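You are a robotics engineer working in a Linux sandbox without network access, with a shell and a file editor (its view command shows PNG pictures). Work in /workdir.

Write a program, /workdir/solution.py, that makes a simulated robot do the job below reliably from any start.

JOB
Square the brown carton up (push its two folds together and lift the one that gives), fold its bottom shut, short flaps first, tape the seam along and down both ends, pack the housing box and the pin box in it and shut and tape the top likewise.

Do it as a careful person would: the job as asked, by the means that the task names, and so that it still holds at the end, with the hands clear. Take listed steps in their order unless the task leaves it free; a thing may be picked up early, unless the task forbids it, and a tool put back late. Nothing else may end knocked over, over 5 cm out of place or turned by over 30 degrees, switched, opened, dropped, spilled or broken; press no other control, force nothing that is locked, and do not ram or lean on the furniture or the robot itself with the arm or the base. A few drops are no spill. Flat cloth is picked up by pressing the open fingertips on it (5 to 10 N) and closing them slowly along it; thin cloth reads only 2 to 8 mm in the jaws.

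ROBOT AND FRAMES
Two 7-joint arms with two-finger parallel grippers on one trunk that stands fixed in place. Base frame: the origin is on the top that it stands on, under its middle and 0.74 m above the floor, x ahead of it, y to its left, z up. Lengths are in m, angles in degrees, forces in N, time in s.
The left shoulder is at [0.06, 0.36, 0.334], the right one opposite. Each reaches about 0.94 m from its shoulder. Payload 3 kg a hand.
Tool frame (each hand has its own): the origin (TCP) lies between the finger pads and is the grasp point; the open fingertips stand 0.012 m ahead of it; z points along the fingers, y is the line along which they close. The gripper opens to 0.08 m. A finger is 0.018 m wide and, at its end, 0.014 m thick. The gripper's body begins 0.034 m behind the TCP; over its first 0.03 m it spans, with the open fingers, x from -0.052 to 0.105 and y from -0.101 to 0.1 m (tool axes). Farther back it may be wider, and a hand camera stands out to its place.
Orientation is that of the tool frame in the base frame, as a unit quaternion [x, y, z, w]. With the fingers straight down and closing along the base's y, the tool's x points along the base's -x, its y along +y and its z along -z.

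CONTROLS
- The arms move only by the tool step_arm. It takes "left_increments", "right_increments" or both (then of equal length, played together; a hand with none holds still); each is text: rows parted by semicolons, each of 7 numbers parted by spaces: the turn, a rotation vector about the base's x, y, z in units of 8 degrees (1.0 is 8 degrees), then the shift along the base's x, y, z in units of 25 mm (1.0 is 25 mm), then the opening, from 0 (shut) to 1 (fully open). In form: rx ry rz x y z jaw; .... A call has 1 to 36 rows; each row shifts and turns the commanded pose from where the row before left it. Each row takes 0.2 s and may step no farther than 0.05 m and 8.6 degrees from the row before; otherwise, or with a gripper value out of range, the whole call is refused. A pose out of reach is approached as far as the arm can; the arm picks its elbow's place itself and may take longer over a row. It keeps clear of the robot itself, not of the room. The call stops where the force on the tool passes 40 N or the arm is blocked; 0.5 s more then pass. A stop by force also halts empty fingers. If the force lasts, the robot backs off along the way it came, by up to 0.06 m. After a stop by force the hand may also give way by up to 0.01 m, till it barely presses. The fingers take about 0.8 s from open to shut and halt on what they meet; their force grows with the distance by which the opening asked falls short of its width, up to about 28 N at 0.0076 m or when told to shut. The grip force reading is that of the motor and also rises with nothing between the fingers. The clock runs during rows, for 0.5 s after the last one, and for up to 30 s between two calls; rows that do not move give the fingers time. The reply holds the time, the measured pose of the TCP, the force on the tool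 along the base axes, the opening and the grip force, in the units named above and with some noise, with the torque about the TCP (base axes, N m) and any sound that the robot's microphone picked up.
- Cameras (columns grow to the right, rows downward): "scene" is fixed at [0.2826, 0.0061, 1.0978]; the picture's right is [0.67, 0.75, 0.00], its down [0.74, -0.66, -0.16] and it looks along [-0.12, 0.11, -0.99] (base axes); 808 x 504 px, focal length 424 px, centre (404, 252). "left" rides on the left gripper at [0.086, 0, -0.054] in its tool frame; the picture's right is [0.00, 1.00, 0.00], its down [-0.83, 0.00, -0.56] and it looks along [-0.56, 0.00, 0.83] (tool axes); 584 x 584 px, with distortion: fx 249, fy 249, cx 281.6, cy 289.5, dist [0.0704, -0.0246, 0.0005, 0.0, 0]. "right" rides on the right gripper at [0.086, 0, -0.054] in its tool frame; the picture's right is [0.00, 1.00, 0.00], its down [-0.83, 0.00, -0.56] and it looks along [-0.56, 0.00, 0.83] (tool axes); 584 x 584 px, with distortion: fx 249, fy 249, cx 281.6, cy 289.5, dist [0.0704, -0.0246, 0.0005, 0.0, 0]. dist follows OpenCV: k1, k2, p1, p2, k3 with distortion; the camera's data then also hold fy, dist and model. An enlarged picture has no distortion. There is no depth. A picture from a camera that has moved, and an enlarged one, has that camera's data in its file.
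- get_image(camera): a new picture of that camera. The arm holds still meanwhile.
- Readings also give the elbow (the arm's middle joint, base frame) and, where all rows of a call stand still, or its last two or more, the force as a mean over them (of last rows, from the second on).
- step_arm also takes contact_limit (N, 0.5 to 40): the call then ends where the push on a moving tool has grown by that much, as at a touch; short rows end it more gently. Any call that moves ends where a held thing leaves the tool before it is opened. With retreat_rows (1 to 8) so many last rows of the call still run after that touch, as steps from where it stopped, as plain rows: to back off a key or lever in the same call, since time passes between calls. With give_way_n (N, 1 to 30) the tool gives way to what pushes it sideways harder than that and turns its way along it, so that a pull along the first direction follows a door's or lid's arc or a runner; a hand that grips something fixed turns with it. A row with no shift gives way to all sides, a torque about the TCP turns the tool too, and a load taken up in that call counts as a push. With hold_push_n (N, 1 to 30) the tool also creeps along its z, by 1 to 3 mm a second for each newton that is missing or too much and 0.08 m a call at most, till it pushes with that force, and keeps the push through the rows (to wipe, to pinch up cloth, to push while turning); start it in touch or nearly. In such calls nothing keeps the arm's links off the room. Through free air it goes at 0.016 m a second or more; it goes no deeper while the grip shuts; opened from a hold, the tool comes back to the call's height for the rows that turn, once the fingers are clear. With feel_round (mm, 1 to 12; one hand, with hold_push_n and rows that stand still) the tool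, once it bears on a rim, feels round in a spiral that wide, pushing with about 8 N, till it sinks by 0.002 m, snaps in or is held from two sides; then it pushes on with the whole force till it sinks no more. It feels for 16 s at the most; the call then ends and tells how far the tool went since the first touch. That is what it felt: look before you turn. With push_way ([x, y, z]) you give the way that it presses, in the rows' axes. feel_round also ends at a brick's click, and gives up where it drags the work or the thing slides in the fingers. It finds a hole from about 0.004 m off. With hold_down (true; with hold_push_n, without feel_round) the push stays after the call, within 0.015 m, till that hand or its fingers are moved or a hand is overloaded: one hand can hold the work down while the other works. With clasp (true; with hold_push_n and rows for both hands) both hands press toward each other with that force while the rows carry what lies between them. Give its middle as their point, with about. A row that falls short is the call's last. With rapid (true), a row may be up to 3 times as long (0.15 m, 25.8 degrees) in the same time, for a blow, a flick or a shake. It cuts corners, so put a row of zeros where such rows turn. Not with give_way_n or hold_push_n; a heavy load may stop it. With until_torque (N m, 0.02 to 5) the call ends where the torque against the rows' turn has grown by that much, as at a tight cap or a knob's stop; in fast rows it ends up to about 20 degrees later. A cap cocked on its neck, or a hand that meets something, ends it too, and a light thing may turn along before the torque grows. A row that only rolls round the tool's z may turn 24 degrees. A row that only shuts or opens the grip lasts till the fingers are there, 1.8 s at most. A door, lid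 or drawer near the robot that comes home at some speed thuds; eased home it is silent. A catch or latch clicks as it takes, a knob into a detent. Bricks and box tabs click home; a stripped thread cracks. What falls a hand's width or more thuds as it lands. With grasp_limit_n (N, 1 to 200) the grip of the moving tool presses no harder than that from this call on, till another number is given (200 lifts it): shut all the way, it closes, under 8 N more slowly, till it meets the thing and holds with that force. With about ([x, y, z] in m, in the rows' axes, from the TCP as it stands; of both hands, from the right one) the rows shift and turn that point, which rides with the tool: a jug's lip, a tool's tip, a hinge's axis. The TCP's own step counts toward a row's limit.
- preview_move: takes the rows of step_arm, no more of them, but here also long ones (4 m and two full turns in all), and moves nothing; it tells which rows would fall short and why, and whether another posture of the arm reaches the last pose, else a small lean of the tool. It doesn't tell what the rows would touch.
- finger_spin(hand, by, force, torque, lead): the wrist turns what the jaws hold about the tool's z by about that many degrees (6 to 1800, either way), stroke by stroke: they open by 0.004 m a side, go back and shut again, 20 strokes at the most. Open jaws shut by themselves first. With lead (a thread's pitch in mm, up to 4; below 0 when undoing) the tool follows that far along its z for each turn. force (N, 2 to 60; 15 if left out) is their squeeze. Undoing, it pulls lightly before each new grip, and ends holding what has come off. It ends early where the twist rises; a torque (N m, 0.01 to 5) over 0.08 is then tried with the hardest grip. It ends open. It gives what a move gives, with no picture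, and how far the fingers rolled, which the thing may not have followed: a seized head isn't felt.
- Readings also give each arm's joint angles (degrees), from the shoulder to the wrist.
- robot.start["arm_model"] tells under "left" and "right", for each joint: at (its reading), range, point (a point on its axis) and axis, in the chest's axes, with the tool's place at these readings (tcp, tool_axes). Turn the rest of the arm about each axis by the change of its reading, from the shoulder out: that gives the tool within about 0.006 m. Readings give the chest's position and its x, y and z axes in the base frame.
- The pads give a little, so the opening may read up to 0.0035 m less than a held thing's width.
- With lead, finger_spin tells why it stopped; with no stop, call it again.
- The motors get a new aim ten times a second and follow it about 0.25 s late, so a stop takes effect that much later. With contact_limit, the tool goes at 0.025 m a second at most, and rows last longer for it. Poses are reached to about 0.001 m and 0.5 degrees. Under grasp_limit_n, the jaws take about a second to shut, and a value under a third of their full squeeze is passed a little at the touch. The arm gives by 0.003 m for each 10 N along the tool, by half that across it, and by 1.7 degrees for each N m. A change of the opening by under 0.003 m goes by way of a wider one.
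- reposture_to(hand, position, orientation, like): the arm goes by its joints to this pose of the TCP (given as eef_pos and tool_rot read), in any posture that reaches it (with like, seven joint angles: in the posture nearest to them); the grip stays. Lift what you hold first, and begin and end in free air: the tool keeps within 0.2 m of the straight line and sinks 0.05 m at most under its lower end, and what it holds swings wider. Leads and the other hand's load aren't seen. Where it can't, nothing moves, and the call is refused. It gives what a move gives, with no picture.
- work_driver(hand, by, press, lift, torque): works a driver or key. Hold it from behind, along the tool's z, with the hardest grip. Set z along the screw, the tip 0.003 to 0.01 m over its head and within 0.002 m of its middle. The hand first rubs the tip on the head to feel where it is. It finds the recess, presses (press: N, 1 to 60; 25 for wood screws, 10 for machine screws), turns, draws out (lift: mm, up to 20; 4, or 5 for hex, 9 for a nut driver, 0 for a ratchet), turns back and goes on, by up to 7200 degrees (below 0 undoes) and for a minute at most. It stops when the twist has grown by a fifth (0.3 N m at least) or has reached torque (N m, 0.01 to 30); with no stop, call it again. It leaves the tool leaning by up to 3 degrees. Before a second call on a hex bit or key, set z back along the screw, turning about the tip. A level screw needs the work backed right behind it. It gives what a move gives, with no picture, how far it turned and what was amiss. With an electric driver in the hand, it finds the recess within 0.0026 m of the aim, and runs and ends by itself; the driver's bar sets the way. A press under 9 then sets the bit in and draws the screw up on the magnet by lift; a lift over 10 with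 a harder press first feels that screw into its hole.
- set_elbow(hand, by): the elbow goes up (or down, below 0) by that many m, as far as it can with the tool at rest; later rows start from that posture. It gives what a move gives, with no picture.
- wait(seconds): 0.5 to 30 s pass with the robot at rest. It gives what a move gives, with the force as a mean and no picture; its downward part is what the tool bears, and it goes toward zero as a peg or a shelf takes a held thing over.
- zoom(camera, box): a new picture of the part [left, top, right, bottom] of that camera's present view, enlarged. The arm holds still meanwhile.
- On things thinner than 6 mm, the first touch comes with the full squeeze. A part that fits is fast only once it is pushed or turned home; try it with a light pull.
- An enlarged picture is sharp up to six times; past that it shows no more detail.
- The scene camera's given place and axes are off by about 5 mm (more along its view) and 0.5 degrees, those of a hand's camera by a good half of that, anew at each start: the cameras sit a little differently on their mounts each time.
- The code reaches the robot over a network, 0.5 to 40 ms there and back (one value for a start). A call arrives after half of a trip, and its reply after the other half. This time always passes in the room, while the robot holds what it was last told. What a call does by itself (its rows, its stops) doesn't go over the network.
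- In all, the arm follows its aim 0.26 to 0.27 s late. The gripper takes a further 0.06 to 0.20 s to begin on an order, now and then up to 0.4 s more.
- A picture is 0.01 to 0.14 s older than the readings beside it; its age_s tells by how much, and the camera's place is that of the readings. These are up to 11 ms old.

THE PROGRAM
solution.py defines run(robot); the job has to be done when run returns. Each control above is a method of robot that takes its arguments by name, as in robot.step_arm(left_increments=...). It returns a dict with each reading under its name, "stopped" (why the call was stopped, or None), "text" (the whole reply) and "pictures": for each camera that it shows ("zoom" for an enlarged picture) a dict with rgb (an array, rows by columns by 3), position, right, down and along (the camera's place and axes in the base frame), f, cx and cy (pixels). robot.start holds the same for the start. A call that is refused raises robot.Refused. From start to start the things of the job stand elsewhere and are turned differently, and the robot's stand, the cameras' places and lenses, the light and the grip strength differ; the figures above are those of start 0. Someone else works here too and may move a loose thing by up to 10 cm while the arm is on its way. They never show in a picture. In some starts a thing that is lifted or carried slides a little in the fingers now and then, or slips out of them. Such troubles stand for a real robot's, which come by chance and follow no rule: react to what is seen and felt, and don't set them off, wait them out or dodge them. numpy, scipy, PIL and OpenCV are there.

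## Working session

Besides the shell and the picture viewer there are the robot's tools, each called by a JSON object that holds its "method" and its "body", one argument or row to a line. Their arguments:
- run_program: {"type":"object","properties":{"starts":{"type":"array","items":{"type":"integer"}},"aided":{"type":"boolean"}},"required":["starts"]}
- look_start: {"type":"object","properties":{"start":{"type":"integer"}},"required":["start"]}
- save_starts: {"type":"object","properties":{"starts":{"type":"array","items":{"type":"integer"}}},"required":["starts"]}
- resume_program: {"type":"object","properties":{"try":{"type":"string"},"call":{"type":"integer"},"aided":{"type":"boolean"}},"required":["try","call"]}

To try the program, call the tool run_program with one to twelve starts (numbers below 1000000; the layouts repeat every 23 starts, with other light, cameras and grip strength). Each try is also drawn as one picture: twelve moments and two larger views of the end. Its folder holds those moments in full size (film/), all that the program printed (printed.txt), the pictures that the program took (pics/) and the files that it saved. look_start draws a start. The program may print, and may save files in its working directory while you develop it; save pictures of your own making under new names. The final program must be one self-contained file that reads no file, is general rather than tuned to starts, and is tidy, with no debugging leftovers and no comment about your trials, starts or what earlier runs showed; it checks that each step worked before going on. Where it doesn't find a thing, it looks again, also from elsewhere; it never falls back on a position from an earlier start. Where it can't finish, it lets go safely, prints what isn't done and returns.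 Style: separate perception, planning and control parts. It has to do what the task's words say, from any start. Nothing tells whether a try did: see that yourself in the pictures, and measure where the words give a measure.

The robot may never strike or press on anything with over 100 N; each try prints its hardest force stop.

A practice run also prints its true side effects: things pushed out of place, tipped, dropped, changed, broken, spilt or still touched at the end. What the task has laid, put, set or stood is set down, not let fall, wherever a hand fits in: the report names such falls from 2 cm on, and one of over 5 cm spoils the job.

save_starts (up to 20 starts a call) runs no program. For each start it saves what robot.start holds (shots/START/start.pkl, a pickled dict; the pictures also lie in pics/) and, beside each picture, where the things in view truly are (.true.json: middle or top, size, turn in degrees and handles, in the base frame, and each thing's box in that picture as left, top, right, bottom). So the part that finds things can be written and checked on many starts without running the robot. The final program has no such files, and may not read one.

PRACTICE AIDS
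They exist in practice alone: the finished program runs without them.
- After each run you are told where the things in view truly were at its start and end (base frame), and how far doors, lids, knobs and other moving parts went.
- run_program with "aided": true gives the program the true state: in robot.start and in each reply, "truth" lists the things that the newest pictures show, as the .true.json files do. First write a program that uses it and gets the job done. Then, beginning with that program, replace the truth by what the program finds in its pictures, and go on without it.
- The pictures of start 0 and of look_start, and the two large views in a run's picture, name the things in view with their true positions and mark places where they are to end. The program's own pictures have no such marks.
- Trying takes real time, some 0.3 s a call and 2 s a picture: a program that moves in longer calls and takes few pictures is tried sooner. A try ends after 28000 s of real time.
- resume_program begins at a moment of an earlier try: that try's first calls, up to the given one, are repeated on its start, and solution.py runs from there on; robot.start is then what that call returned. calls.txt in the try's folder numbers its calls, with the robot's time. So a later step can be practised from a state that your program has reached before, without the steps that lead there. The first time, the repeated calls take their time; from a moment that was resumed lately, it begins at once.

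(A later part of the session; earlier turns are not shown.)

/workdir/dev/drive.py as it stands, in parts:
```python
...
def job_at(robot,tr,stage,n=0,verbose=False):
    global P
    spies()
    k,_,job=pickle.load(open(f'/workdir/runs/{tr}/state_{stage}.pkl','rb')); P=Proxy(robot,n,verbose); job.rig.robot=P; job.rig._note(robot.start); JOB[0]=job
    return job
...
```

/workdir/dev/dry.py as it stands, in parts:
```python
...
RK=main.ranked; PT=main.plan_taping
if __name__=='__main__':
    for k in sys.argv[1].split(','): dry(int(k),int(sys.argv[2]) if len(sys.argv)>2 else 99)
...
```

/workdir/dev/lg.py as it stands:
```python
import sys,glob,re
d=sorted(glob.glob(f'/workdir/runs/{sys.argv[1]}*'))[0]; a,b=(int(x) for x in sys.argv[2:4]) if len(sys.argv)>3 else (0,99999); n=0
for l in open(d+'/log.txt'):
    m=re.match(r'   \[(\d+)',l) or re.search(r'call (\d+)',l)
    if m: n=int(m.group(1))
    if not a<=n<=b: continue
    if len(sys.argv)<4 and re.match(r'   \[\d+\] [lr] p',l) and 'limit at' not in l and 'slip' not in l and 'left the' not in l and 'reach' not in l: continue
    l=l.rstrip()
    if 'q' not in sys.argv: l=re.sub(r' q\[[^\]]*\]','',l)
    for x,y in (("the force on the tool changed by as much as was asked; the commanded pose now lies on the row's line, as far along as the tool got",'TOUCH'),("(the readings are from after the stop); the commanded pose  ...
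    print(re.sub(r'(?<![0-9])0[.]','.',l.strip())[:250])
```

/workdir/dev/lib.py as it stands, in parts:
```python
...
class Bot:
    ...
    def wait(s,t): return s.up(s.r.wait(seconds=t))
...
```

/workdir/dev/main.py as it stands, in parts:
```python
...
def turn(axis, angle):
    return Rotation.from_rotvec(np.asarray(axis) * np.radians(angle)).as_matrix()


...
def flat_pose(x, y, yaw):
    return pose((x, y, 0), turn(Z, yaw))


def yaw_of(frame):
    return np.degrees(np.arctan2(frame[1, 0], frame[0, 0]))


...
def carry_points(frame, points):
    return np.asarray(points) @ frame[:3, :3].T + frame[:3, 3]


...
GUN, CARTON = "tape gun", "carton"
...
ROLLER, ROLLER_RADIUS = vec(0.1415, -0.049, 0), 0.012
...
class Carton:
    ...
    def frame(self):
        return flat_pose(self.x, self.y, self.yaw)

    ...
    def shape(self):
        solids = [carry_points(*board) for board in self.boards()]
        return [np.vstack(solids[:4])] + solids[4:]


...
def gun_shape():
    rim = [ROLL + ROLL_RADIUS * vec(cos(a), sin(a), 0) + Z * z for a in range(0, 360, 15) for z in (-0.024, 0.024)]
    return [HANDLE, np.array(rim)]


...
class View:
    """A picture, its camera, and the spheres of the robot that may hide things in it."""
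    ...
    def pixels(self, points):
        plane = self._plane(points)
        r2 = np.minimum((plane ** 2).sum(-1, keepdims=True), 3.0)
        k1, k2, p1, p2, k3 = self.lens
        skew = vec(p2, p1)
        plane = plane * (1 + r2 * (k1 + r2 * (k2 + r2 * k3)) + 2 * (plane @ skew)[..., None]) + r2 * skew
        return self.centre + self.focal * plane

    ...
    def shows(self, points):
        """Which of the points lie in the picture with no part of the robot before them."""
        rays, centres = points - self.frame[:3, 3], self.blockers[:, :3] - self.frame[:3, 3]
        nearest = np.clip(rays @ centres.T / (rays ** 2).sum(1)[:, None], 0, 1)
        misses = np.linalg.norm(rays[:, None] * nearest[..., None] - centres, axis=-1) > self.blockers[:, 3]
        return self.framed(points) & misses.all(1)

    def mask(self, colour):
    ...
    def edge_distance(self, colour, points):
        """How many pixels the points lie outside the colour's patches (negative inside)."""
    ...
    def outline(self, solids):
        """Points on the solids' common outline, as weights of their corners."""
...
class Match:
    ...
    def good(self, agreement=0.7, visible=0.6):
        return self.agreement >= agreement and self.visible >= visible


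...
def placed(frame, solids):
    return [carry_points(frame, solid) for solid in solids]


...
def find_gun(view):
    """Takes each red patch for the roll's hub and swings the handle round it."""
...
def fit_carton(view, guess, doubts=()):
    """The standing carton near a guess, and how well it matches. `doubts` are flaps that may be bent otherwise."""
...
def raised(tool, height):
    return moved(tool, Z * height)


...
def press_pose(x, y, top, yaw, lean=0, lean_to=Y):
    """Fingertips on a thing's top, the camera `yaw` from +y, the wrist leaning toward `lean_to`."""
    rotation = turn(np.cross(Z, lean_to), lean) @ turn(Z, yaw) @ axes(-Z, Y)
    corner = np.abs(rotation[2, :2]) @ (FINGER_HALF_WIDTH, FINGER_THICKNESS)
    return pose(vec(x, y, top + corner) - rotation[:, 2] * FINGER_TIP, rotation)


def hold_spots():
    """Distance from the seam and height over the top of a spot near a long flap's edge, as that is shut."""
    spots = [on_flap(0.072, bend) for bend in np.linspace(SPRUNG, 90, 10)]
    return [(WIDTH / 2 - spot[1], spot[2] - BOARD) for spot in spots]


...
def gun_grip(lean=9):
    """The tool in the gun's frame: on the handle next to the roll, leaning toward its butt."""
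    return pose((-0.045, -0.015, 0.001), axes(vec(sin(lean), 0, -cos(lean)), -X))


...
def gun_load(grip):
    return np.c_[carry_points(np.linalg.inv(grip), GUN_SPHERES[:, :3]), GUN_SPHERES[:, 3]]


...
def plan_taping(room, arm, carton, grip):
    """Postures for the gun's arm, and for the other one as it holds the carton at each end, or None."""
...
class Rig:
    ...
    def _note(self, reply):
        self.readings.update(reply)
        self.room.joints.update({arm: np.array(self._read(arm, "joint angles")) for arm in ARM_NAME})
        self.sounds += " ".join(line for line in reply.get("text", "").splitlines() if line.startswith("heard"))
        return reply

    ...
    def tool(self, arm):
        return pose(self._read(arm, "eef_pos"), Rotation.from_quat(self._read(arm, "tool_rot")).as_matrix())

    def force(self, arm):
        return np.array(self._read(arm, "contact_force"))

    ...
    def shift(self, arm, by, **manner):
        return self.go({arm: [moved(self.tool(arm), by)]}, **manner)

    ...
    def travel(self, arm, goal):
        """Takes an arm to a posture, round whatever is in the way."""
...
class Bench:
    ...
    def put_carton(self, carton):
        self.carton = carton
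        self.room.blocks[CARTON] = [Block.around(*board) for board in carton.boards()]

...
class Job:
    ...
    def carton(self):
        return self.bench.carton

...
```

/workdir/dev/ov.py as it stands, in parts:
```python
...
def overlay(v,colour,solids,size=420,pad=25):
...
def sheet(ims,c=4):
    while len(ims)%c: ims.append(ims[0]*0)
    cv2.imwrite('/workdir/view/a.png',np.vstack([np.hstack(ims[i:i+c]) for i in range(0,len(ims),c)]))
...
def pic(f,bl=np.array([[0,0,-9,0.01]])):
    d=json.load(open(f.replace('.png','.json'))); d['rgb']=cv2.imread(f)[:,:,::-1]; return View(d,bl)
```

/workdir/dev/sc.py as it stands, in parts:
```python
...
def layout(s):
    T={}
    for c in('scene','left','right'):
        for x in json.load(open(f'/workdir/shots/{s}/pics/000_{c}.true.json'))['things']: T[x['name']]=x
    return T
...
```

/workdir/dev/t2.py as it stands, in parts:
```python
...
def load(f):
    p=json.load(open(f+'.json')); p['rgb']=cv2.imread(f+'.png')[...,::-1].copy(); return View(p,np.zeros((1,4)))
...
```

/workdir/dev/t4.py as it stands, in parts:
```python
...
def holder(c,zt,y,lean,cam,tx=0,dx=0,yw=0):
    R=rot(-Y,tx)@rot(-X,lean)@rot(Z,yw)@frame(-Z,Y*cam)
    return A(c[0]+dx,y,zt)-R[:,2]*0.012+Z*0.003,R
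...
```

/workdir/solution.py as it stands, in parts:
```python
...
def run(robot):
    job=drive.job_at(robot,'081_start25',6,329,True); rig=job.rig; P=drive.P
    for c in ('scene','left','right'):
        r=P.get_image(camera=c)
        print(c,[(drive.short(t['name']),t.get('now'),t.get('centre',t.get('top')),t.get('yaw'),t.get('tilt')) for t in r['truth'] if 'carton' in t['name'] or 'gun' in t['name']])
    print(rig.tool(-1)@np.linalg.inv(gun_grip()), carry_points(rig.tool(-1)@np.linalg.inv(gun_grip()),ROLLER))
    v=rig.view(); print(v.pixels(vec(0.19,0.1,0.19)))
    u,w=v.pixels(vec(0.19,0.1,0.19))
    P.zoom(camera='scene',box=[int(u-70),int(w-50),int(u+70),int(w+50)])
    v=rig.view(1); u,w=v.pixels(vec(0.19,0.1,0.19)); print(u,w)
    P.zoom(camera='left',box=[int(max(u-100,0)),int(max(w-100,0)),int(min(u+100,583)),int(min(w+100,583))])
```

View /workdir/view/a.png

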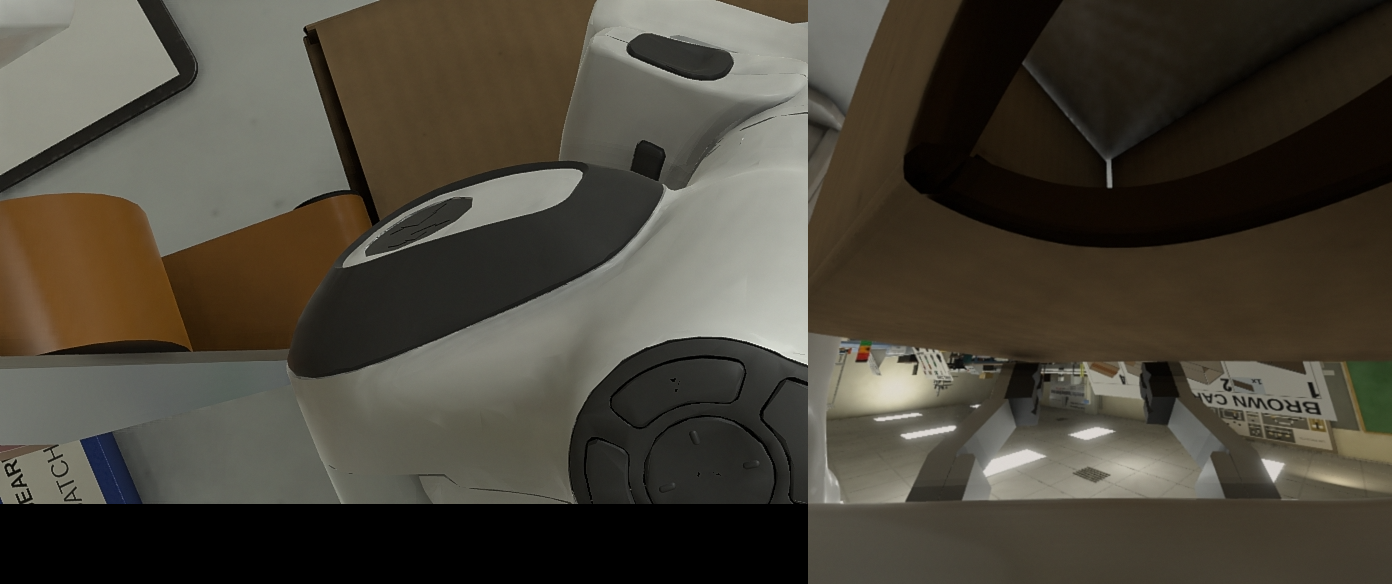

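```bash
cd /workdir/dev; cat > t.py <<'E'
from sc import *
import pickle,main,itertools
def hw(carton,stagger,lean,y,camera):
    skews = [(np.degrees(np.arctan2(stagger, aside)), height) for aside, height in hold_spots()]
    way = [carton.frame @ press_pose(0, y, carton.top + height, skew + camera, lean, turn(Z, skew) @ Y) for skew, height in skews]
    return [raised(way[-1], 0.09), raised(way[0], 0.02), *way]
for tr,st in (('081_start38',6),('081_start25',6),('081_start27',11)):
  k,n,job=pickle.load(open(f'/workdir/runs/{tr}/state_{st}.pkl','rb'))
  for x in (0.18,0.19,0.205):
    c=replace(job.carton,x=x,y=-0.024,yaw=-3,shear=0); print(tr,x)
    out=[]
    for (s,l),y,cam in itertools.product(((0,0),(0.007,15),(0.007,30),(0.016,30),(0.016,40)),(-0.05,-0.075),(0,180)):
        main.hold_ways=lambda carton:[hw(carton,s,l,y,cam)]
        p=plan_taping(job.room,-1,c,gun_grip())
        if p and p.holder.score>0.05: out.append(f'{s,l,y,cam}: g{p.gun.score:.2f} h{p.holder.score:.2f} b{p.backstop.score:.2f}')
    print('  '+'\n  '.join(out))
E
time python3 t.py
```

```text
081_start38 0.18
  (0.007, 30, -0.05, 0): g0.62 h0.57 b1.00
  (0.007, 30, -0.075, 0): g0.37 h0.39 b1.00
  (0.016, 30, -0.05, 0): g0.62 h0.64 b1.00
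  (0.016, 30, -0.075, 0): g0.37 h0.60 b1.00
  (0.016, 40, -0.05, 0): g1.04 h0.48 b1.00
  (0.016, 40, -0.075, 0): g0.62 h0.69 b1.00
081_start38 0.19
  (0.007, 30, -0.05, 0): g0.57 h0.67 b1.00
  (0.007, 30, -0.075, 0): g0.57 h0.20 b1.00
  (0.016, 30, -0.05, 0): g0.57 h0.67 b1.00
  (0.016, 30, -0.075, 0): g0.57 h0.40 b1.00
  (0.016, 40, -0.05, 0): g1.06 h0.50 b1.00
  (0.016, 40, -0.075, 0): g0.57 h0.70 b1.00
081_start38 0.205
  (0.007, 30, -0.05, 0): g0.81 h0.26 b1.00
  (0.016, 30, -0.05, 0): g0.81 h0.26 b1.00
  (0.016, 40, -0.05, 0): g0.81 h0.52 b1.00
  (0.016, 40, -0.075, 0): g0.81 h0.29 b1.00
081_start25 0.18
  (0.007, 30, -0.05, 0): g0.62 h0.57 b1.00
  (0.007, 30, -0.075, 0): g0.37 h0.39 b1.00
  (0.016, 30, -0.05, 0): g0.62 h0.64 b1.00
  (0.016, 30, -0.075, 0): g0.37 h0.60 b1.00
  (0.016, 40, -0.05, 0): g1.04 h0.48 b1.00
  (0.016, 40, -0.075, 0): g0.62 h0.69 b1.00
081_start25 0.19
  (0.007, 30, -0.05, 0): g0.57 h0.67 b1.00
  (0.007, 30, -0.075, 0): g0.57 h0.20 b1.00
  (0.016, 30, -0.05, 0): g0.57 h0.67 b1.00
  (0.016, 30, -0.075, 0): g0.57 h0.40 b1.00
  (0.016, 40, -0.05, 0): g1.06 h0.50 b1.00
  (0.016, 40, -0.075, 0): g0.57 h0.70 b1.00
081_start25 0.205
  (0.007, 30, -0.05, 0): g0.81 h0.26 b1.00
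  (0.016, 30, -0.05, 0): g0.81 h0.26 b1.00
  (0.016, 40, -0.05, 0): g0.81 h0.52 b1.00
  (0.016, 40, -0.075, 0): g0.81 h0.29 b1.00
081_start27 0.18
  (0.016, 30, -0.05, 0): g0.78 h0.35 b0.66
  (0.016, 30, -0.05, 180): g0.78 h0.45 b0.66
  (0.016, 30, -0.075, 0): g0.72 h0.41 b0.66
  (0.016, 30, -0.075, 180): g0.42 h0.52 b0.66
  (0.016, 40, -0.05, 0): g0.78 h0.13 b0.66
  (0.016, 40, -0.05, 180): g0.78 h0.13 b0.66
  (0.016, 40, -0.075, 0): g0.78 h0.16 b0.66
  (0.016, 40, -0.075, 180): g0.78 h0.16 b0.66
081_start27 0.19
  (0.016, 30, -0.05, 0): g0.78 h0.35 b0.70
  (0.016, 30, -0.05, 180): g0.78 h0.35 b0.70
  (0.016, 30, -0.075, 0): g0.73 h0.45 b0.70
  (0.016, 30, -0.075, 180): g0.73 h0.45 b0.70
  (0.016, 40, -0.05, 0): g0.78 h0.11 b0.70
  (0.016, 40, -0.05, 180): g0.78 h0.11 b0.70
  (0.016, 40, -0.075, 0): g0.78 h0.19 b0.70
  (0.016, 40, -0.075, 180): g0.78 h0.19 b0.70
081_start27 0.205
  (0.007, 30, -0.05, 0): g0.78 h0.08 b0.76
  (0.007, 30, -0.075, 0): g0.69 h0.18 b0.76
  (0.016, 30, -0.05, 0): g0.78 h0.23 b0.76
  (0.016, 30, -0.05, 180): g0.78 h0.18 b0.76
  (0.016, 30, -0.075, 0): g0.69 h0.40 b0.76
  (0.016, 40, -0.05, 0): g0.78 h0.09 b0.76
  (0.016, 40, -0.05, 180): g0.69 h0.09 b0.76
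  (0.016, 40, -0.075, 0): g0.78 h0.17 b0.76
  (0.016, 40, -0.075, 180): g0.69 h0.09 b0.76
real	4m42.229s
user	4m28.690s
sys	0m12.505s
```

```bash
cd /workdir; python3 dev/lg.py 080_start1 | grep -a "fit_carton\|on_seam" | cut -c1-260; python3 dev/lg.py 081_start30 249 380 | grep -a "fit_carton\|on_seam" | cut -c1-200; python3 dev/lg.py 081_start30 460 540 | cut -c1-200
```

```text
[263|pic1] fit_carton [.193,-.004,-3.125,-2.168,94.667,94.794,47.627,46.609] a.98 v1.00 | :[.277,-.01,.137],86.0 fB:47 fT:0 inside:[.19,-.004,.181],86.0 kB:46 kT:2 kW:92 lB:95 lW:88 rB:94 rW:88
[273|pic2] fit_carton [.183,.026,.763,-2.28,94.643,94.794,46.724,45.823] a.99 v1.00 | :[.267,.023,.137],90.0 fB:47 fT:1 inside:[.18,.022,.181],90.0 kB:46 kT:1 kW:92 lB:95 lW:88 rB:94
[291|pic3] on_seam .1805 .0263 1.26 |
[370|pic5] fit_carton [.186,.03,1.687,-2.088,89.894,89.925,89.666,90.075] a.89 v1.00 | :[.27,.027,.137],91.0 fB:90 fT:1 inside:[.183,.025,.181],91.0 kB:90 kT:1 kW:92 lB:95 lW:88 rB:94 rT:0 rW:88
[249|pic20] fit_carton [.201,-.012,1.7,-2.585,95.203,94.83,47.278,50.874] a.95 v1.00 |
[252|pic21] fit_carton [.201,-.012,1.628,-2.515,95.105,94.763,47.115,51.026] a.94 v1.00 |
[263|pic22] fit_carton [.186,.025,-3.416,-1.283,95.149,94.763,46.26,48.652] a.97 v1.00 |
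[273|pic23] fit_carton [.182,.024,-1.89,-1.98,95.196,94.763,46.366,46.223] a.98 v1.00 |
[291|pic24] on_seam .1812 .0244 -1.39 |
[364|pic26] fit_carton [.184,.025,-.864,-3.15,89.977,89.787,89.65,89.946] a.85 v1.00 |
[460|pic37] fit_carton [.209,-.008,-1.612,1.919,3.373,3.381,2.621,1.623] a.90 v1.00 |
[460|pic37] find_box [.191,-.008,178.726] a1.00 v1.00 |
== 9 fold the top's short flaps call 460 t 986
[462|pic38] fit_carton [.209,-.007,-1.667,1.927,3.605,3.121,2.392,1.302] a.90 v1.00 |
[465] r p[.1865,.1163,.231] F[.5,-.2,.4] o.0
[466] r p[.187,.1167,.2066] F[.9,-.3,-.3] o.0
[467] r p[.1875,.1159,.1973] F[-.3,-.7,.6] o.0 {lim: 2} stopped in row 12 (right hand): TOUCH
[468] r p[.1867,.0311,.1151] F[-.2,.2,2.1] o.0 {lim: 25}
[469] r p[.1867,.0311,.1151] F[-.1,-.8,2.8] o.0 {lim: 25}
[470] r p[.1867,.0628,.2256] F[-.6,-.2,-.8] o.0
[472|pic39] fit_carton [.206,.0,-1.356,1.595,45.666,4.001,1.739,3.592] a.88 v1.00 |
[472] plan right .24 [66,4,10,135,-1,42,-104]
[474] r p[.1825,.1325,.2047] F[.5,-.5,.6] o.0697
[475] r p[.1827,.1187,.0826] F[.2,-.8,2.7] o.07 {lim: 20}
[476] r p[.1827,.1187,.0826] F[-.2,-2.5,2.7] o.07 {lim: 20}
[477] r p[.1825,.1195,.0826] F[-.3,-2.5,1.8] o.05
[478] r p[.182,.121,.0829] F[-1.5,.3,-.3] o.0295  stopped in row 3 (right hand): the held thing left the tool; the commanded pose is now the measured one
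[479] r p[.182,.1211,.0834] F[-.8,-.9,.4] o.0121
[480] r p[.182,.1212,.0834] F[-.6,-.5,.9] o.0121
[481] r p[.1823,.1213,.0841] F[-.1,-1.4,2.5] o.0301
[482] r p[.1825,.121,.0833] F[.4,-1.5,1.8] o.0508
[483] r p[.1825,.1214,.0835] F[.2,.1,2.3] o.0704
[484] r p[.1823,.1069,.2183] F[.1,.1,.8] o.0704
[489|pic40] fit_carton [.203,-.003,-1.606,1.848,95.0,6.266,1.099,3.189] a.94 v1.00 |
[492] l p[.2258,-.1225,.2308] F[.1,.0,-.4] o.0
[493] l p[.2247,-.1232,.2075] F[.0,.2,.4] o.0
[494] l p[.2249,-.1218,.1972] F[-.2,.2,.7] o.0 {lim: 2} stopped in row 11 (left hand): TOUCH
[495] l p[.2256,-.0431,.1153] F[1.1,1.3,2.7] o.0 {lim: 25}
[496] l p[.2256,-.0431,.1154] F[.4,1.1,1.8] o.0 {lim: 25}
[497] l p[.2262,-.0726,.2248] F[.6,.3,.0] o.0
[500|pic41] fit_carton [.208,-.009,-1.69,1.447,94.788,.018,3.215,2.061] a.78 v1.00 |
While trying to fold the top's short flaps: a flap did not follow the fingertips.
[501] r p[.4119,-.3599,.7903] F[-.2,.5,.2] o.0804
[508|pic42] fit_carton [.205,-.013,-1.725,1.705,94.788,.024,2.512,1.253] a.80 v1.00 |
[511] l p[.2277,-.1423,.2313] F[-.3,-1.3,.2] o.0
[512] l p[.2295,-.1424,.2066] F[.2,.9,-.4] o.0
[513] l p[.2279,-.1422,.1941] F[1.0,-.4,-.2] o.0 {lim: 2}
While trying to fold the top's short flaps: the fingertips missed a flap's edge.
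[514] l p[.2275,-.1421,.3206] F[-.2,.4,-.2] o.0
[515] r p[.4119,-.3599,.7905] F[.1,.0,-.6] o.0804
[522|pic43] fit_carton [.205,-.013,-1.78,1.804,94.788,.03,2.169,.813] a.81 v1.00 |
[525] l p[.2275,-.1416,.2311] F[.1,.3,-.6] o.0
[526] l p[.2276,-.1411,.2079] F[-.1,.3,.3] o.0
[527] l p[.2276,-.1416,.195] F[-.2,.2,-.1] o.0 {lim: 2}
While trying to fold the top's short flaps: the fingertips missed a flap's edge.
[528] l p[.2269,-.1421,.3192] F[-.1,.3,-.7] o.0
[529] r p[.4119,-.3599,.7905] F[-.5,-.3,.1] o.0804
[536|pic44] fit_carton [.205,-.013,-1.764,1.78,94.788,.036,1.971,.584] a.81 v1.00 |
[539] l p[.2276,-.142,.2308] F[.1,.2,-.6] o.0
[540] l p[.2268,-.1429,.2077] F[-1.1,-.9,-.3] o.0
```

```bash
cd /workdir; ls runs/081_start30 | tr '\n' ' '; cat dev/sheet.py | head -30; ls dev
```

```text
calls.txt film film.png fit_0140.pkl fit_0164.pkl fit_0167.pkl fit_0180.pkl fit_0197.pkl fit_0208.pkl fit_0225.pkl fit_0236.pkl fit_0249.pkl fit_0252.pkl fit_0263.pkl fit_0273.pkl fit_0364.pkl fit_0385.pkl fit_0395.pkl fit_0415.pkl fit_0417.pkl fit_0435.pkl fit_0438.pkl fit_0460.pkl fit_0462.pkl fit_0472.pkl fit_0489.pkl fit_0500.pkl fit_0508.pkl fit_0522.pkl fit_0536.pkl fit_0550.pkl fit_0564.pkl fit_0578.pkl fit_0592.pkl log.txt pics printed.txt solution.py state_0.pkl state_1.pkl state_2.pkl state_3.pkl state_4.pkl state_5.pkl state_6.pkl state_7.pkl state_8.pkl state_9.pkl """sheet.py run[_start] [first last|a,b,c] [-c cols] [-h height] [-n filter]: contact sheet -> view/a.png"""
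import sys,glob,cv2,numpy as np,os
a=sys.argv[1:]; cols=3; H=420
if '-c' in a: i=a.index('-c'); cols=int(a[i+1]); del a[i:i+2]
if '-h' in a: i=a.index('-h'); H=int(a[i+1]); del a[i:i+2]
pat=''
if '-n' in a: i=a.index('-n'); pat=a[i+1]; del a[i:i+2]
r,*s=a[0].split('_'); runs=sorted(glob.glob(f'/workdir/runs/{int(r):03d}_start{s[0] if s else "*"}'))
num=lambda f:int(os.path.basename(f).split('_')[0]); fs=[]
for run in runs:
    g=sorted(glob.glob(run+'/pics/*.png'))
    if len(a)>1 and ',' in a[1]: g=[f for f in g if num(f) in [int(x) for x in a[1].split(',') if x]]
    else: g=[f for f in g if (int(a[1]) if len(a)>1 else 1)<=num(f)<=(int(a[2]) if len(a)>2 else 9999)]
    fs+=[f for f in g if pat in os.path.basename(f)]
ims=[]
for f in fs:
    im=cv2.imread(f); im=cv2.resize(im,(int(im.shape[1]*H/im.shape[0]),H),interpolation=cv2.INTER_AREA)
    g=np.percentile(im,98); im=np.clip(im*(235/max(g,120)),0,255).astype(np.uint8)
    cv2.putText(im,f.split('/')[-3][9:]+':'+os.path.basename(f)[:-4],(4,16),0,0.5,(0,255,255),1); ims.append(im)
rows=[np.hstack(ims[i:i+cols]) for i in range(0,len(ims),cols)]; W=max(r.shape[1] for r in rows)
cv2.imwrite('/workdir/view/a.png',np.vstack([np.pad(r,((0,0),(0,W-r.shape[1]),(0,0))) for r in rows])); print(runs,len(fs))
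__pycache__
build.py
cal.py
cl.py
col.py
d2.sh
drive.py
dry.py
ed.py
ends.py
film.py
kin.py
layouts.json
lg.py
lib.py
main.py
ov.py
p1.py
p2.py
p3.py
p4.py
p5.py
pk.py
probes.pkl
reach.py
s1.py
s10.py
s11.py
s12.py
s2.py
s3.py
s4.py
s5.py
s6.py
s7.py
s8.py
s9.py
sc.py
sheet.py
sq.py
t.py
t1.py
t2.py
t3.py
t4.py
t5.py
t6.py
t7.py
tr.py
```

```bash
cd /workdir/dev; cat ov.py; cat > t.py <<'E'
from sc import *
import pickle,sys
def load(f):
    name,(rgb,frame,focal,centre,lens,bl),args,truth=pickle.load(open(f,'rb'))
    v=View(dict(rgb=rgb,position=frame[:3,3],right=frame[:3,0],down=frame[:3,1],along=frame[:3,2],f=focal[0],fy=focal[1],cx=centre[0],cy=centre[1],dist=lens),bl)
    return v,args,truth
def draw(v,c):
    im=v.rgb[...,::-1].copy(); im=np.clip(im*(235/np.percentile(im,98)),0,255).astype(np.uint8); S=c.shape(); P=v.outline(S)@np.vstack(S); sh=v.shows(P); d=v.edge_distance('brown',P)
    cs=cv2.findContours(v.mask('brown'),cv2.RETR_EXTERNAL,cv2.CHAIN_APPROX_NONE)[0]; cv2.drawContours(im,cs,-1,(255,255,0),1)
    for p,s,e in zip(v.pixels(P),sh,d): cv2.circle(im,tuple(int(x) for x in p),1,(128,128,128) if not s else (0,255,0) if abs(e-0.5)<2.5 else (0,0,255),-1)
    return im
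if __name__=='__main__':
    v,(g,d),_=load('/workdir/runs/081_start30/fit_0500.pkl'); print(g,d)
    ims=[]
    for b in (0,46):
        c,m=fit_carton(v,replace(g,bends={**g.bends,'-y':b})); print(m); ims.append(draw(v,c))
    cv2.imwrite('/workdir/view/a.png',np.hstack(ims))
E
cp t.py fv.py; python3 t.py
```

```text
from sc import *
import pickle
def overlay(v,colour,solids,size=420,pad=25):
    im=v.rgb[:,:,::-1].copy(); W=v.outline(solids); pts=W@np.vstack(solids); px=v.pixels(pts); ok=v.shows(pts)
    lo=np.maximum(px.min(0)-pad,0).astype(int); hi=np.minimum(px.max(0)+pad,im.shape[1::-1]).astype(int); k=size/max(hi-lo)
    g=np.percentile(im,98); im=np.clip(im*(235/max(g,120)),0,255).astype(np.uint8)
    c=cv2.resize(im[lo[1]:hi[1],lo[0]:hi[0]],None,fx=k,fy=k,interpolation=cv2.INTER_CUBIC)
    m=cv2.resize(v.mask(colour)[lo[1]:hi[1],lo[0]:hi[0]],c.shape[1::-1],interpolation=cv2.INTER_NEAREST)
    cv2.drawContours(c,cv2.findContours(m,cv2.RETR_LIST,cv2.CHAIN_APPROX_NONE)[0],-1,(0,255,255),1)
    for p,o in zip(px,ok): cv2.circle(c,tuple(((p-lo+0.5)*k).astype(int).tolist()),2,(255,0,255) if o else (255,255,0),-1)
    out=np.zeros((size+2,size+2,3),np.uint8); out[:c.shape[0],:c.shape[1]]=c[:size+2,:size+2]; return out
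def sheet(ims,c=4):
    while len(ims)%c: ims.append(ims[0]*0)
    cv2.imwrite('/workdir/view/a.png',np.vstack([np.hstack(ims[i:i+c]) for i in range(0,len(ims),c)]))
def V(s,i,run=46): return pickle.load(open(f'../runs/{run:03d}_start{s}/state_1.pkl','rb'))[2].views[i]
def loadfit(f):
    name,(rgb,fr_,focal,c,lens,bl),args,truth=pickle.load(open(f,'rb'))
    v=View(dict(rgb=rgb,position=fr_[:3,3],right=fr_[:3,0],down=fr_[:3,1],along=fr_[:3,2],f=focal[0],fy=focal[1],cx=c[0],cy=c[1],dist=lens),bl)
    return name,v,args,truth
def pic(f,bl=np.array([[0,0,-9,0.01]])):
    d=json.load(open(f.replace('.png','.json'))); d['rgb']=cv2.imread(f)[:,:,::-1]; return View(d,bl)
Carton(x=np.float64(0.20279148737978828), y=np.float64(-0.00332231488892575), yaw=np.float64(-1.6057024750473858), middle=0.05600000000000001, shear=np.float64(1.8479551229170794), bends={'+y': np.float64(95.0), '-y': 46, '+x': np.float64(1.098815634388855), '-x': np.float64(3.189170296316177)}) ['-y']
Match(values=array([ 0.2084, -0.0086, -1.69  ,  1.4472, 94.7877,  0.0184,  3.2149,  2.0611]), agreement=np.float64(0.7799043062200957), visible=1.0, size=None)
Match(values=array([ 0.2086, -0.0032, -2.0142,  1.6139, 95.1335, 47.1088,  3.2283,  1.9375]), agreement=np.float64(0.7396694214876033), visible=1.0, size=None)
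```

View /workdir/view/a.png

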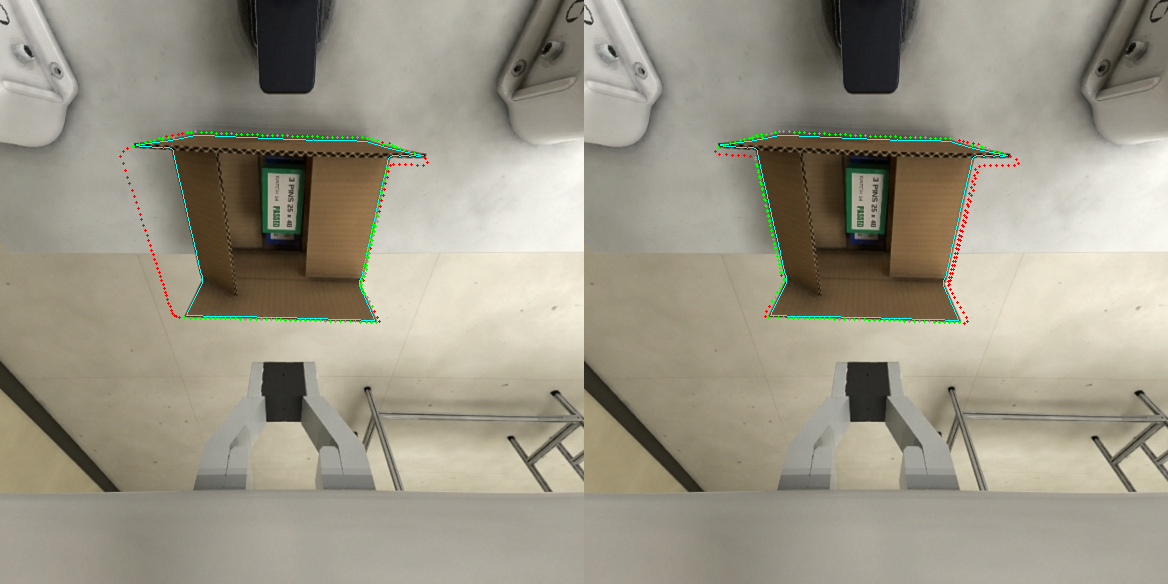

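```bash
cd /workdir; cat > solution.py <<'E'
import sys; sys.path.insert(0,'/workdir/dev'); import drive
from main import *
def run(robot):
    job=drive.job_at(robot,'081_start38',6,333,True); rig=job.rig; P=drive.P
    r=P.get_image(camera='scene')
    G=rig.tool(-1)@np.linalg.inv(gun_grip()); print(G[:3,3].round(4),carry_points(G,ROLLER).round(4),rig.force(-1))
E
```

```text
(no output)
```

{"method": "resume_program", "body": {
  "try": "081_start38",
  "call": 333,
  "aided": true
}}

```text
start 38: the program ran to its end; ended at 665 s after 1 calls; force stops 0; side effects: dp carton back bottom is still touched; dp carton front bottom is still touched; dp gun is still touched; picture: runs/083_start38/film.png
truly, at the start (base frame, m): housing box middle [0.043, 0.199, 0.015], turned -159.0 degrees; brown carton inside top [0.124, -0.112, 0.089], turned -80.0 degrees; pin box middle [0.192, 0.217, 0.02], turned -22.0 degrees; clipboard middle [0.5, 0.38, 0.009], turned -84.0 degrees; leaflet middle [0.49, -0.091, 0.133], turned -76.0 degrees
truly, at the end (base frame, m): brown carton middle [0.096, -0.013, 0.136], turned -93.0 degrees; housing box middle [0.257, 0.268, 0.015], turned -180.0 degrees; pin box middle [0.258, 0.367, 0.02], turned 0.0 degrees; brown carton right bottom flap middle [0.18, -0.1, 0.18], turned to 93.9 degrees (shut 90.0, open 0.0); red tape gun middle [0.183, 0.245, 0.207], turned -124.0 degrees; brown carton front bottom flap middle [0.139, -0.015, 0.191], turned to 84.6 degrees (shut 90.0, open 0.0); brown carton back bottom flap middle [0.226, -0.027, 0.191], turned to 85.5 degrees (shut 90.0, open 0.0); brown carton right wall middle [0.176, -0.143, 0.136], turned to 87.8 degrees (shut 90.0, open 0.0);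 brown carton back wall middle [0.269, -0.029, 0.137], turned to 92.2 degrees (shut 90.0, open 0.0); brown carton left bottom flap middle [0.186, 0.058, 0.179], turned to 95.4 degrees (shut 90.0, open 0.0); brown carton front top flap middle [0.097, -0.013, 0.043], turned to 1.3 degrees (shut 90.0, open 0.0); leaflet middle [0.491, -0.091, 0.133], turned -76.0 degrees; clipboard middle [0.5, 0.38, 0.009], turned -84.0 degrees
truly, parts that move: brown carton back top flap turns from 90 (shut) to 0 (open) degrees: 0 at the start, 0 to 5.2 on the way, 0.7 at the end; brown carton back wall turns from 90 (shut) to 0 (open) degrees: 178 at the start, 45 to 178 on the way, 92.2 at the end; brown carton front top flap turns from 90 (shut) to 0 (open) degrees: 0 at the start, -1.4 to 3.4 on the way, 1.3 at the end; brown carton left top flap turns from 90 (shut) to 0 (open) degrees: 0 at the start, 0 to 0.5 on the way, 0.4 at the end; brown carton left wall turns from 90 (shut) to 0 (open) degrees: 2 at the start, 2 to 135 on the way, 87.8 at the end; brown carton back bottom flap turns from 90 (shut) to 0 (open) degrees: 0 at the start, 0 to 88 on the way, 85.5 at the end; brown carton front bottom flap turns from 90 (shut) to 0 (open) degrees: 0 at the start, -2.3 to 87.8 on the way, 84.6 at the end; brown carton left bottom flap turns from 90 (shut) to 0 (open) degrees: 0 at the start, 0 to 165.5 on the way, 95.4 at the end
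   [334|pic1] scene :[0.096, -0.013, 0.136],-93.0 fB:85 fT:1 kB:86 kW:92 lB:95 rB:94 rW:88
[0.2025 0.2471 0.2148] [0.1917 0.1164 0.1426] [ 0.8  5.6 -5.2]
```

```bash
cd /workdir; sed -n 322,334p runs/081_start38/calls.txt | cut -c1-260; cat > solution.py <<'E'
import sys; sys.path.insert(0,'/workdir/dev'); import drive
from main import *
def run(robot):
    job=drive.job_at(robot,'081_start38',6,324,False); rig=job.rig; P=drive.P; R=P._r
    def peek(tag):
        r=R.wait(seconds=1.0); rig._note(r); T=rig.tool(-1); G=T@np.linalg.inv(gun_grip())
        t=[t for c in ('right','scene') for t in R.get_image(camera=c)['truth'] if 'gun' in t['name']]
        f=np.array(r['right_contact_force']); m=np.array(r['right_wrist_torque'])
        print(tag,'nom',G[:3,3].round(4),round(yaw_of(G),1),'true',t and (t[0]['centre'],t[0].get('yaw'),t[0].get('tilt')),'off',t and (G[:3,:3].T@(t[0]['centre']-G[:3,3])).round(4),'F',f,'M',m,'o',r['right_opening'],r['right_grasp_force'])
    rig.jaws={1:0.042,-1:0}; peek('gripped')
    rig.shift(-1,Z*0.01,stride=0.01); peek('1cm')
    rig.shift(-1,Z*0.035,stride=0.01); peek('lifted')
    R.wait(seconds=5); peek('5s')
    job.room.blocks.pop(GUN); job.room.loads[-1]=gun_load(gun_grip())
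    job.bench.put_carton(replace(job.carton,x=.183,y=-.022,yaw=-3.94).shut)
    plan=plan_taping(job.room,-1,job.carton,gun_grip())
    f=R.reposture_to
    def rp(**k):
        r=f(**k); peek('rp'); return r
    R.reposture_to=rp
    rig.travel(-1,plan.gun.path[0])
E
```

```text
322 639.4 s step_arm
323 642.1 s step_arm
324 644.9 s step_arm
325 646.8 s step_arm
326 648.8 s reposture_to
327 651.8 s reposture_to
328 654.4 s reposture_to
329 656.4 s reposture_to
330 658.5 s reposture_to
331 660.8 s step_arm
332 662.5 s step_arm
333 665.4 s step_arm
334 670.9 s step_arm
```

{"method": "resume_program", "body": {
  "try": "081_start38",
  "call": 324,
  "aided": true
}}

```text
start 38: the program ran to its end; ended at 681 s after 35 calls; force stops 0; side effects: dp carton back bottom is still touched; dp carton front bottom is still touched; dp gun is still touched; picture: runs/084_start38/film.png
truly, at the start (base frame, m): housing box middle [0.043, 0.199, 0.015], turned -159.0 degrees; brown carton inside top [0.124, -0.112, 0.089], turned -80.0 degrees; pin box middle [0.192, 0.217, 0.02], turned -22.0 degrees; clipboard middle [0.5, 0.38, 0.009], turned -84.0 degrees; leaflet middle [0.49, -0.091, 0.133], turned -76.0 degrees
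truly, at the end (base frame, m): brown carton middle [0.097, -0.012, 0.136], turned -93.0 degrees; housing box middle [0.257, 0.268, 0.015], turned -180.0 degrees; pin box middle [0.258, 0.367, 0.02], turned 0.0 degrees; brown carton right bottom flap middle [0.18, -0.099, 0.18], turned to 93.9 degrees (shut 90.0, open 0.0); red tape gun middle [0.185, 0.263, 0.207], turned -122.0 degrees; brown carton front bottom flap middle [0.14, -0.015, 0.191], turned to 84.7 degrees (shut 90.0, open 0.0); brown carton back bottom flap middle [0.227, -0.026, 0.191], turned to 85.5 degrees (shut 90.0, open 0.0); brown carton right wall middle [0.176, -0.142, 0.136], turned to 87.8 degrees (shut 90.0, open 0.0); brown carton back wall middle [0.27, -0.029, 0.136], turned to 92.2 degrees (shut 90.0, open 0.0); brown carton left bottom flap middle [0.187, 0.058, 0.179], turned to 95.3 degrees (shut 90.0, open 0.0); brown carton front top flap middle [0.098, -0.012, 0.043], turned to 1.3 degrees (shut 90.0, open 0.0); leaflet middle [0.491, -0.091, 0.133], turned -76.0 degrees; clipboard middle [0.5, 0.38, 0.009], turned -84.0 degrees
truly, parts that move: brown carton back top flap turns from 90 (shut) to 0 (open) degrees: 0 at the start, 0 to 5.2 on the way, 0.6 at the end; brown carton back wall turns from 90 (shut) to 0 (open) degrees: 178 at the start, 45 to 178 on the way, 92.2 at the end; brown carton front top flap turns from 90 (shut) to 0 (open) degrees: 0 at the start, -1.4 to 3.4 on the way, 1.3 at the end; brown carton left top flap turns from 90 (shut) to 0 (open) degrees: 0 at the start, 0 to 0.5 on the way, 0.4 at the end; brown carton left wall turns from 90 (shut) to 0 (open) degrees: 2 at the start, 2 to 135 on the way, 87.8 at the end; brown carton back bottom flap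 turns from 90 (shut) to 0 (open) degrees: 0 at the start, 0 to 88 on the way, 85.5 at the end; brown carton front bottom flap turns from 90 (shut) to 0 (open) degrees: 0 at the start, -2.3 to 87.8 on the way, 84.7 at the end; brown carton left bottom flap turns from 90 (shut) to 0 (open) degrees: 0 at the start, 0 to 165.5 on the way, 95.3 at the end
gripped nom [ 0.2348 -0.4944  0.0276] 4.0 true ([0.246, -0.491, 0.029], 4.0, 0) off [0.0114 0.0026 0.0014] F [-0.2 -0.8  1.7] M [ 0.07  0.22 -0.01] o 0.0216 28.1
1cm nom [ 0.235  -0.4938  0.0373] 4.1 true ([0.246, -0.491, 0.036], 4.0, 3) off [ 0.0112  0.002  -0.0012] F [-0.5 -0.5 -4.2] M [-0.11  0.23  0.  ] o 0.0216 28.0
lifted nom [ 0.2353 -0.495   0.0731] 4.0 true ([0.245, -0.492, 0.062], 4.0, 13) off [ 0.0099  0.0024 -0.0111] F [-0.2 -0.3 -3.9] M [-0.08  0.3   0.  ] o 0.0216 28.1
5s nom [ 0.2354 -0.4952  0.0733] 4.0 true ([0.245, -0.492, 0.062], 4.0, 13) off [ 0.0097  0.0026 -0.0113] F [ 0.5  0.1 -3.7] M [-0.11  0.27  0.04] o 0.0216 28.0
rp nom [ 0.525  -0.7599  0.2032] -24.2 true ([0.536, -0.769, 0.189], -31.0, 19) off [ 0.0081  0.0027 -0.0182] F [ 0.4  0.5 -4.9] M [0.1  0.31 0.  ] o 0.0216 27.8
   [327] l p[0.1725, -0.0914, 0.2102] F[-0.6, 0.8, 11.5] rp
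rp nom [ 0.7895 -0.6876  0.4077] -63.6 true ([0.802, -0.698, 0.396], -59.0, 15) off [ 0.0081  0.0022 -0.0183] F [ 0.3 -0.2 -3.6] M [0.24 0.2  0.02] o 0.0216 27.9
   [328] l p[0.1726, -0.0914, 0.2102] F[0.6, 0.8, 10.4] rp
rp nom [ 0.8945 -0.3404  0.5526] -64.8 true ([0.909, -0.339, 0.538], -50.0, 53) off [ 0.0085  0.0018 -0.0187] F [ 1.1 -0.4 -4.4] M [0.21 0.26 0.01] o 0.0216 27.9
   [329] l p[0.1726, -0.0915, 0.2102] F[-0.1, 0.2, 10.2] rp
rp nom [0.6965 0.0637 0.7439] -1.3 true ([0.701, 0.082, 0.737], 31.0, 99) off [ 0.0079  0.0024 -0.0182] F [-2.2 -1.5 -2.3] M [-0.28  0.27 -0.14] o 0.0216 27.6
   [330] l p[0.1726, -0.0915, 0.2102] F[-0.2, 0.9, 12.3] rp
rp nom [0.2035 0.2659 0.2148] -93.4 true ([0.185, 0.263, 0.207], -122.0, 104) off [ 0.0084  0.0022 -0.0183] F [ 0.7  0.1 -4. ] M [ 0.12 -0.14 -0.01] o 0.0216 28.0
   [331] l p[0.1726, -0.0915, 0.2102] F[0.7, -1.0, 9.6] rp
```

```bash
cd /workdir/dev; cat > t.py <<'E'
from ov import *
import glob,re
ims=[]
for run,k in (('081_start38',25),('081_start27',26),('081_start25',26),('081_start30',25)):
    fs=sorted(glob.glob(f'../runs/{run}/pics/*.png')); fs=[f for f in fs if int(f.split('/')[-1].split('_')[0])>3]
    best=None
    for f in fs[k-4:k+2]:
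        v=pic(f); m=find_gun(v)
        if m.good() and (best is None or np.linalg.norm(v.frame[:2,3]-m.values[:2])<best[0]): best=(np.linalg.norm(v.frame[:2,3]-m.values[:2]),f,v,m)
    _,f,v,m=best; print(f,m,v.frame[:3,3])
    ims.append(overlay(v,'gun',placed(raised(flat_pose(*m.values),GUN_HALF_THICKNESS),gun_shape()),size=600,pad=70))
sheet(ims,2)
for s in (15,4,2,7): print(s,{k:(t['centre'],t['yaw']) for k,t in layout(s).items() if 'gun' in k})
E
python3 t.py
```

```text
../runs/081_start38/pics/366_right.png Match(values=array([ 0.2357, -0.4954,  3.9379]), agreement=np.float64(0.9), visible=1.0, size=None) [ 0.2067 -0.5733  0.414 ]
../runs/081_start27/pics/362_right.png Match(values=array([ 0.2481, -0.5597,  6.013 ]), agreement=np.float64(0.9174311926605505), visible=1.0, size=None) [ 0.1707 -0.5579  0.4146]
../runs/081_start25/pics/360_right.png Match(values=array([ 0.1616, -0.588 , 10.2005]), agreement=np.float64(0.9375), visible=1.0, size=None) [ 0.0903 -0.5857  0.4142]
../runs/081_start30/pics/341_left.png Match(values=array([  0.0868,   0.5333, 190.619 ]), agreement=np.float64(0.9468085106382979), visible=1.0, size=None) [0.1126 0.6394 0.413 ]
15 {'red tape gun': ([0.246, -0.492, 0.029], 3.0)}
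4 {}
2 {'red tape gun': ([0.164, -0.586, 0.029], 10.0)}
7 {}
```

View /workdir/view/a.png

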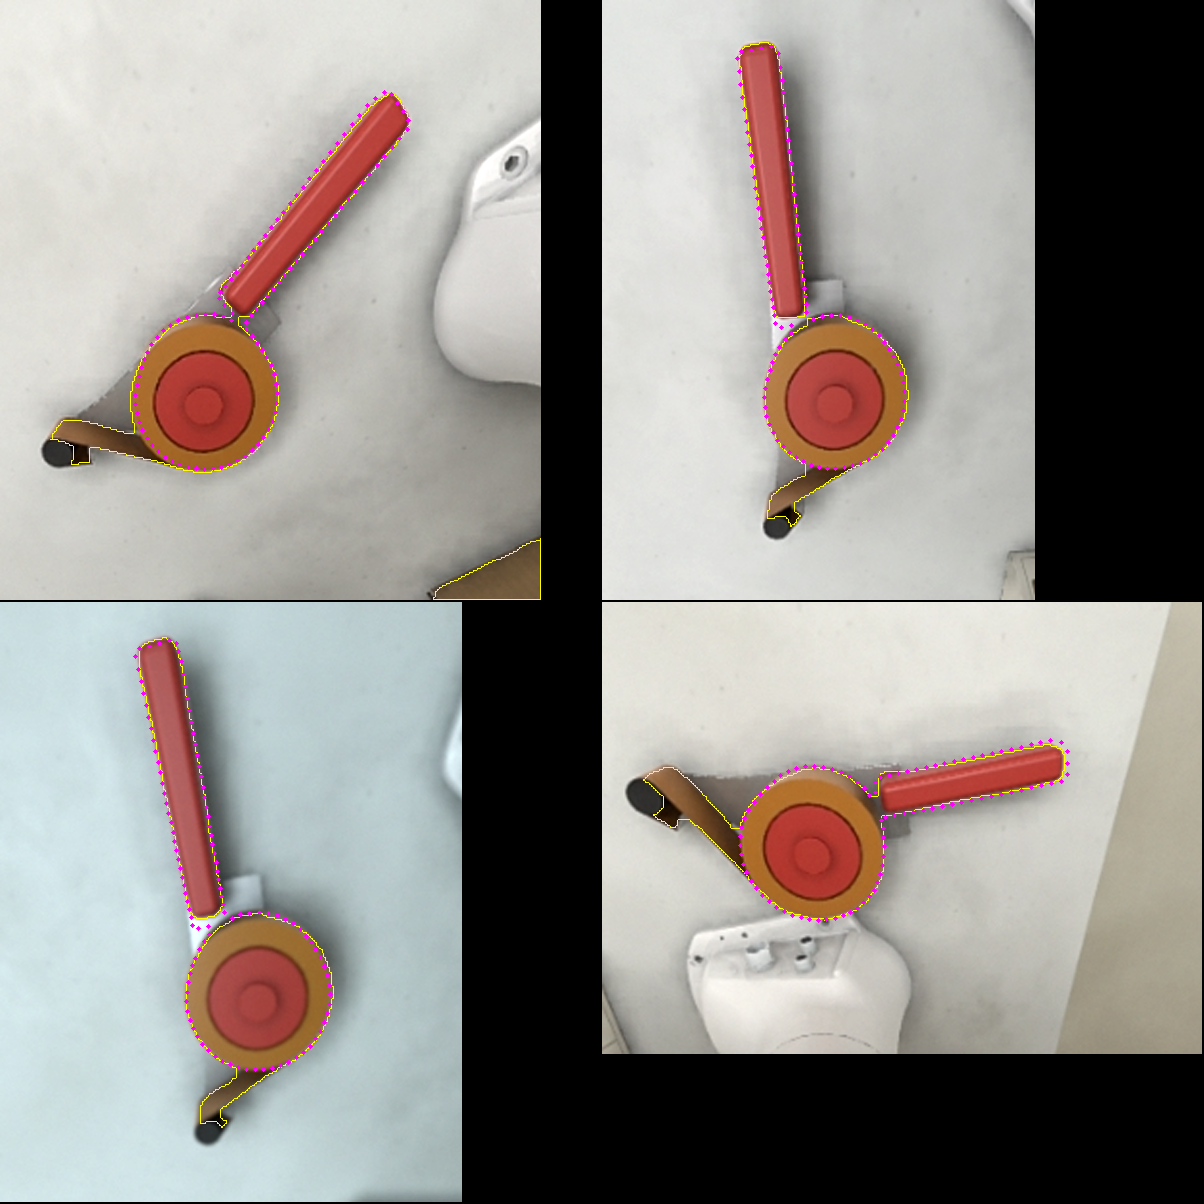

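```bash
cd /workdir; ls runs/084_start38/pics | grep png | tr '\n' ' '; python3 dev/sheet.py 84_38 -n right -c 3 -h 400; cat dev/cal.py | head -30
```

```text
375_right.png 376_scene.png 379_right.png 380_scene.png 383_right.png 384_scene.png 387_right.png 388_scene.png 391_right.png 392_scene.png 395_right.png 396_scene.png 399_right.png 400_scene.png 403_right.png 404_scene.png 407_right.png 408_scene.png ['/workdir/runs/084_start38'] 9
from sc import *
import pickle,glob
def pairs(q):
    C,r=arm_spheres(-1,q); out={}
    def mn(tag,a,b,c,rr):
        d=np.linalg.norm(C[...,a:b,None,:]-c[...,None,:,:],axis=-1)-r[a:b,None]-rr; f=d.reshape(*d.shape[:-2],-1); k=f.argmin(-1); out[tag]=(f.min(-1),k//len(rr)+a,k%len(rr))
    mn('self',10,None,C[...,:5,:],r[:5]); mn('fold',18,None,C[...,7:12,:],r[7:12]); mn('base',5,None,BASE_SPHERES[:,:3],BASE_SPHERES[:,3])
    return out
if __name__=='__main__':
    Q=np.vstack([pickle.load(open(f,'rb')) for f in glob.glob('/tmp/paths_*.pkl')]); print(len(Q))
    G=pairs(Q); probes=[]
    for tag,(g,i,j) in G.items():
        for key in sorted(set(zip(i[g<0.05],j[g<0.05]))):
            idx=np.where((g<0.05)&(i==key[0])&(j==key[1]))[0]; idx=idx[np.argsort(g[idx])]; ch=[]
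            for k in idx:
                if all(np.abs(Q[k]-Q[c])[3:].max()>35 for c in ch): ch.append(k)
            print(tag,int(key[0]),int(key[1]),len(idx),[(round(g[c],3),Q[c].round().astype(int).tolist()) for c in ch[:2]])
            probes+=[(tag,Q[c]) for c in ch[:2]]
    pickle.dump(probes,open('/workdir/dev/probes.pkl','wb'))
```

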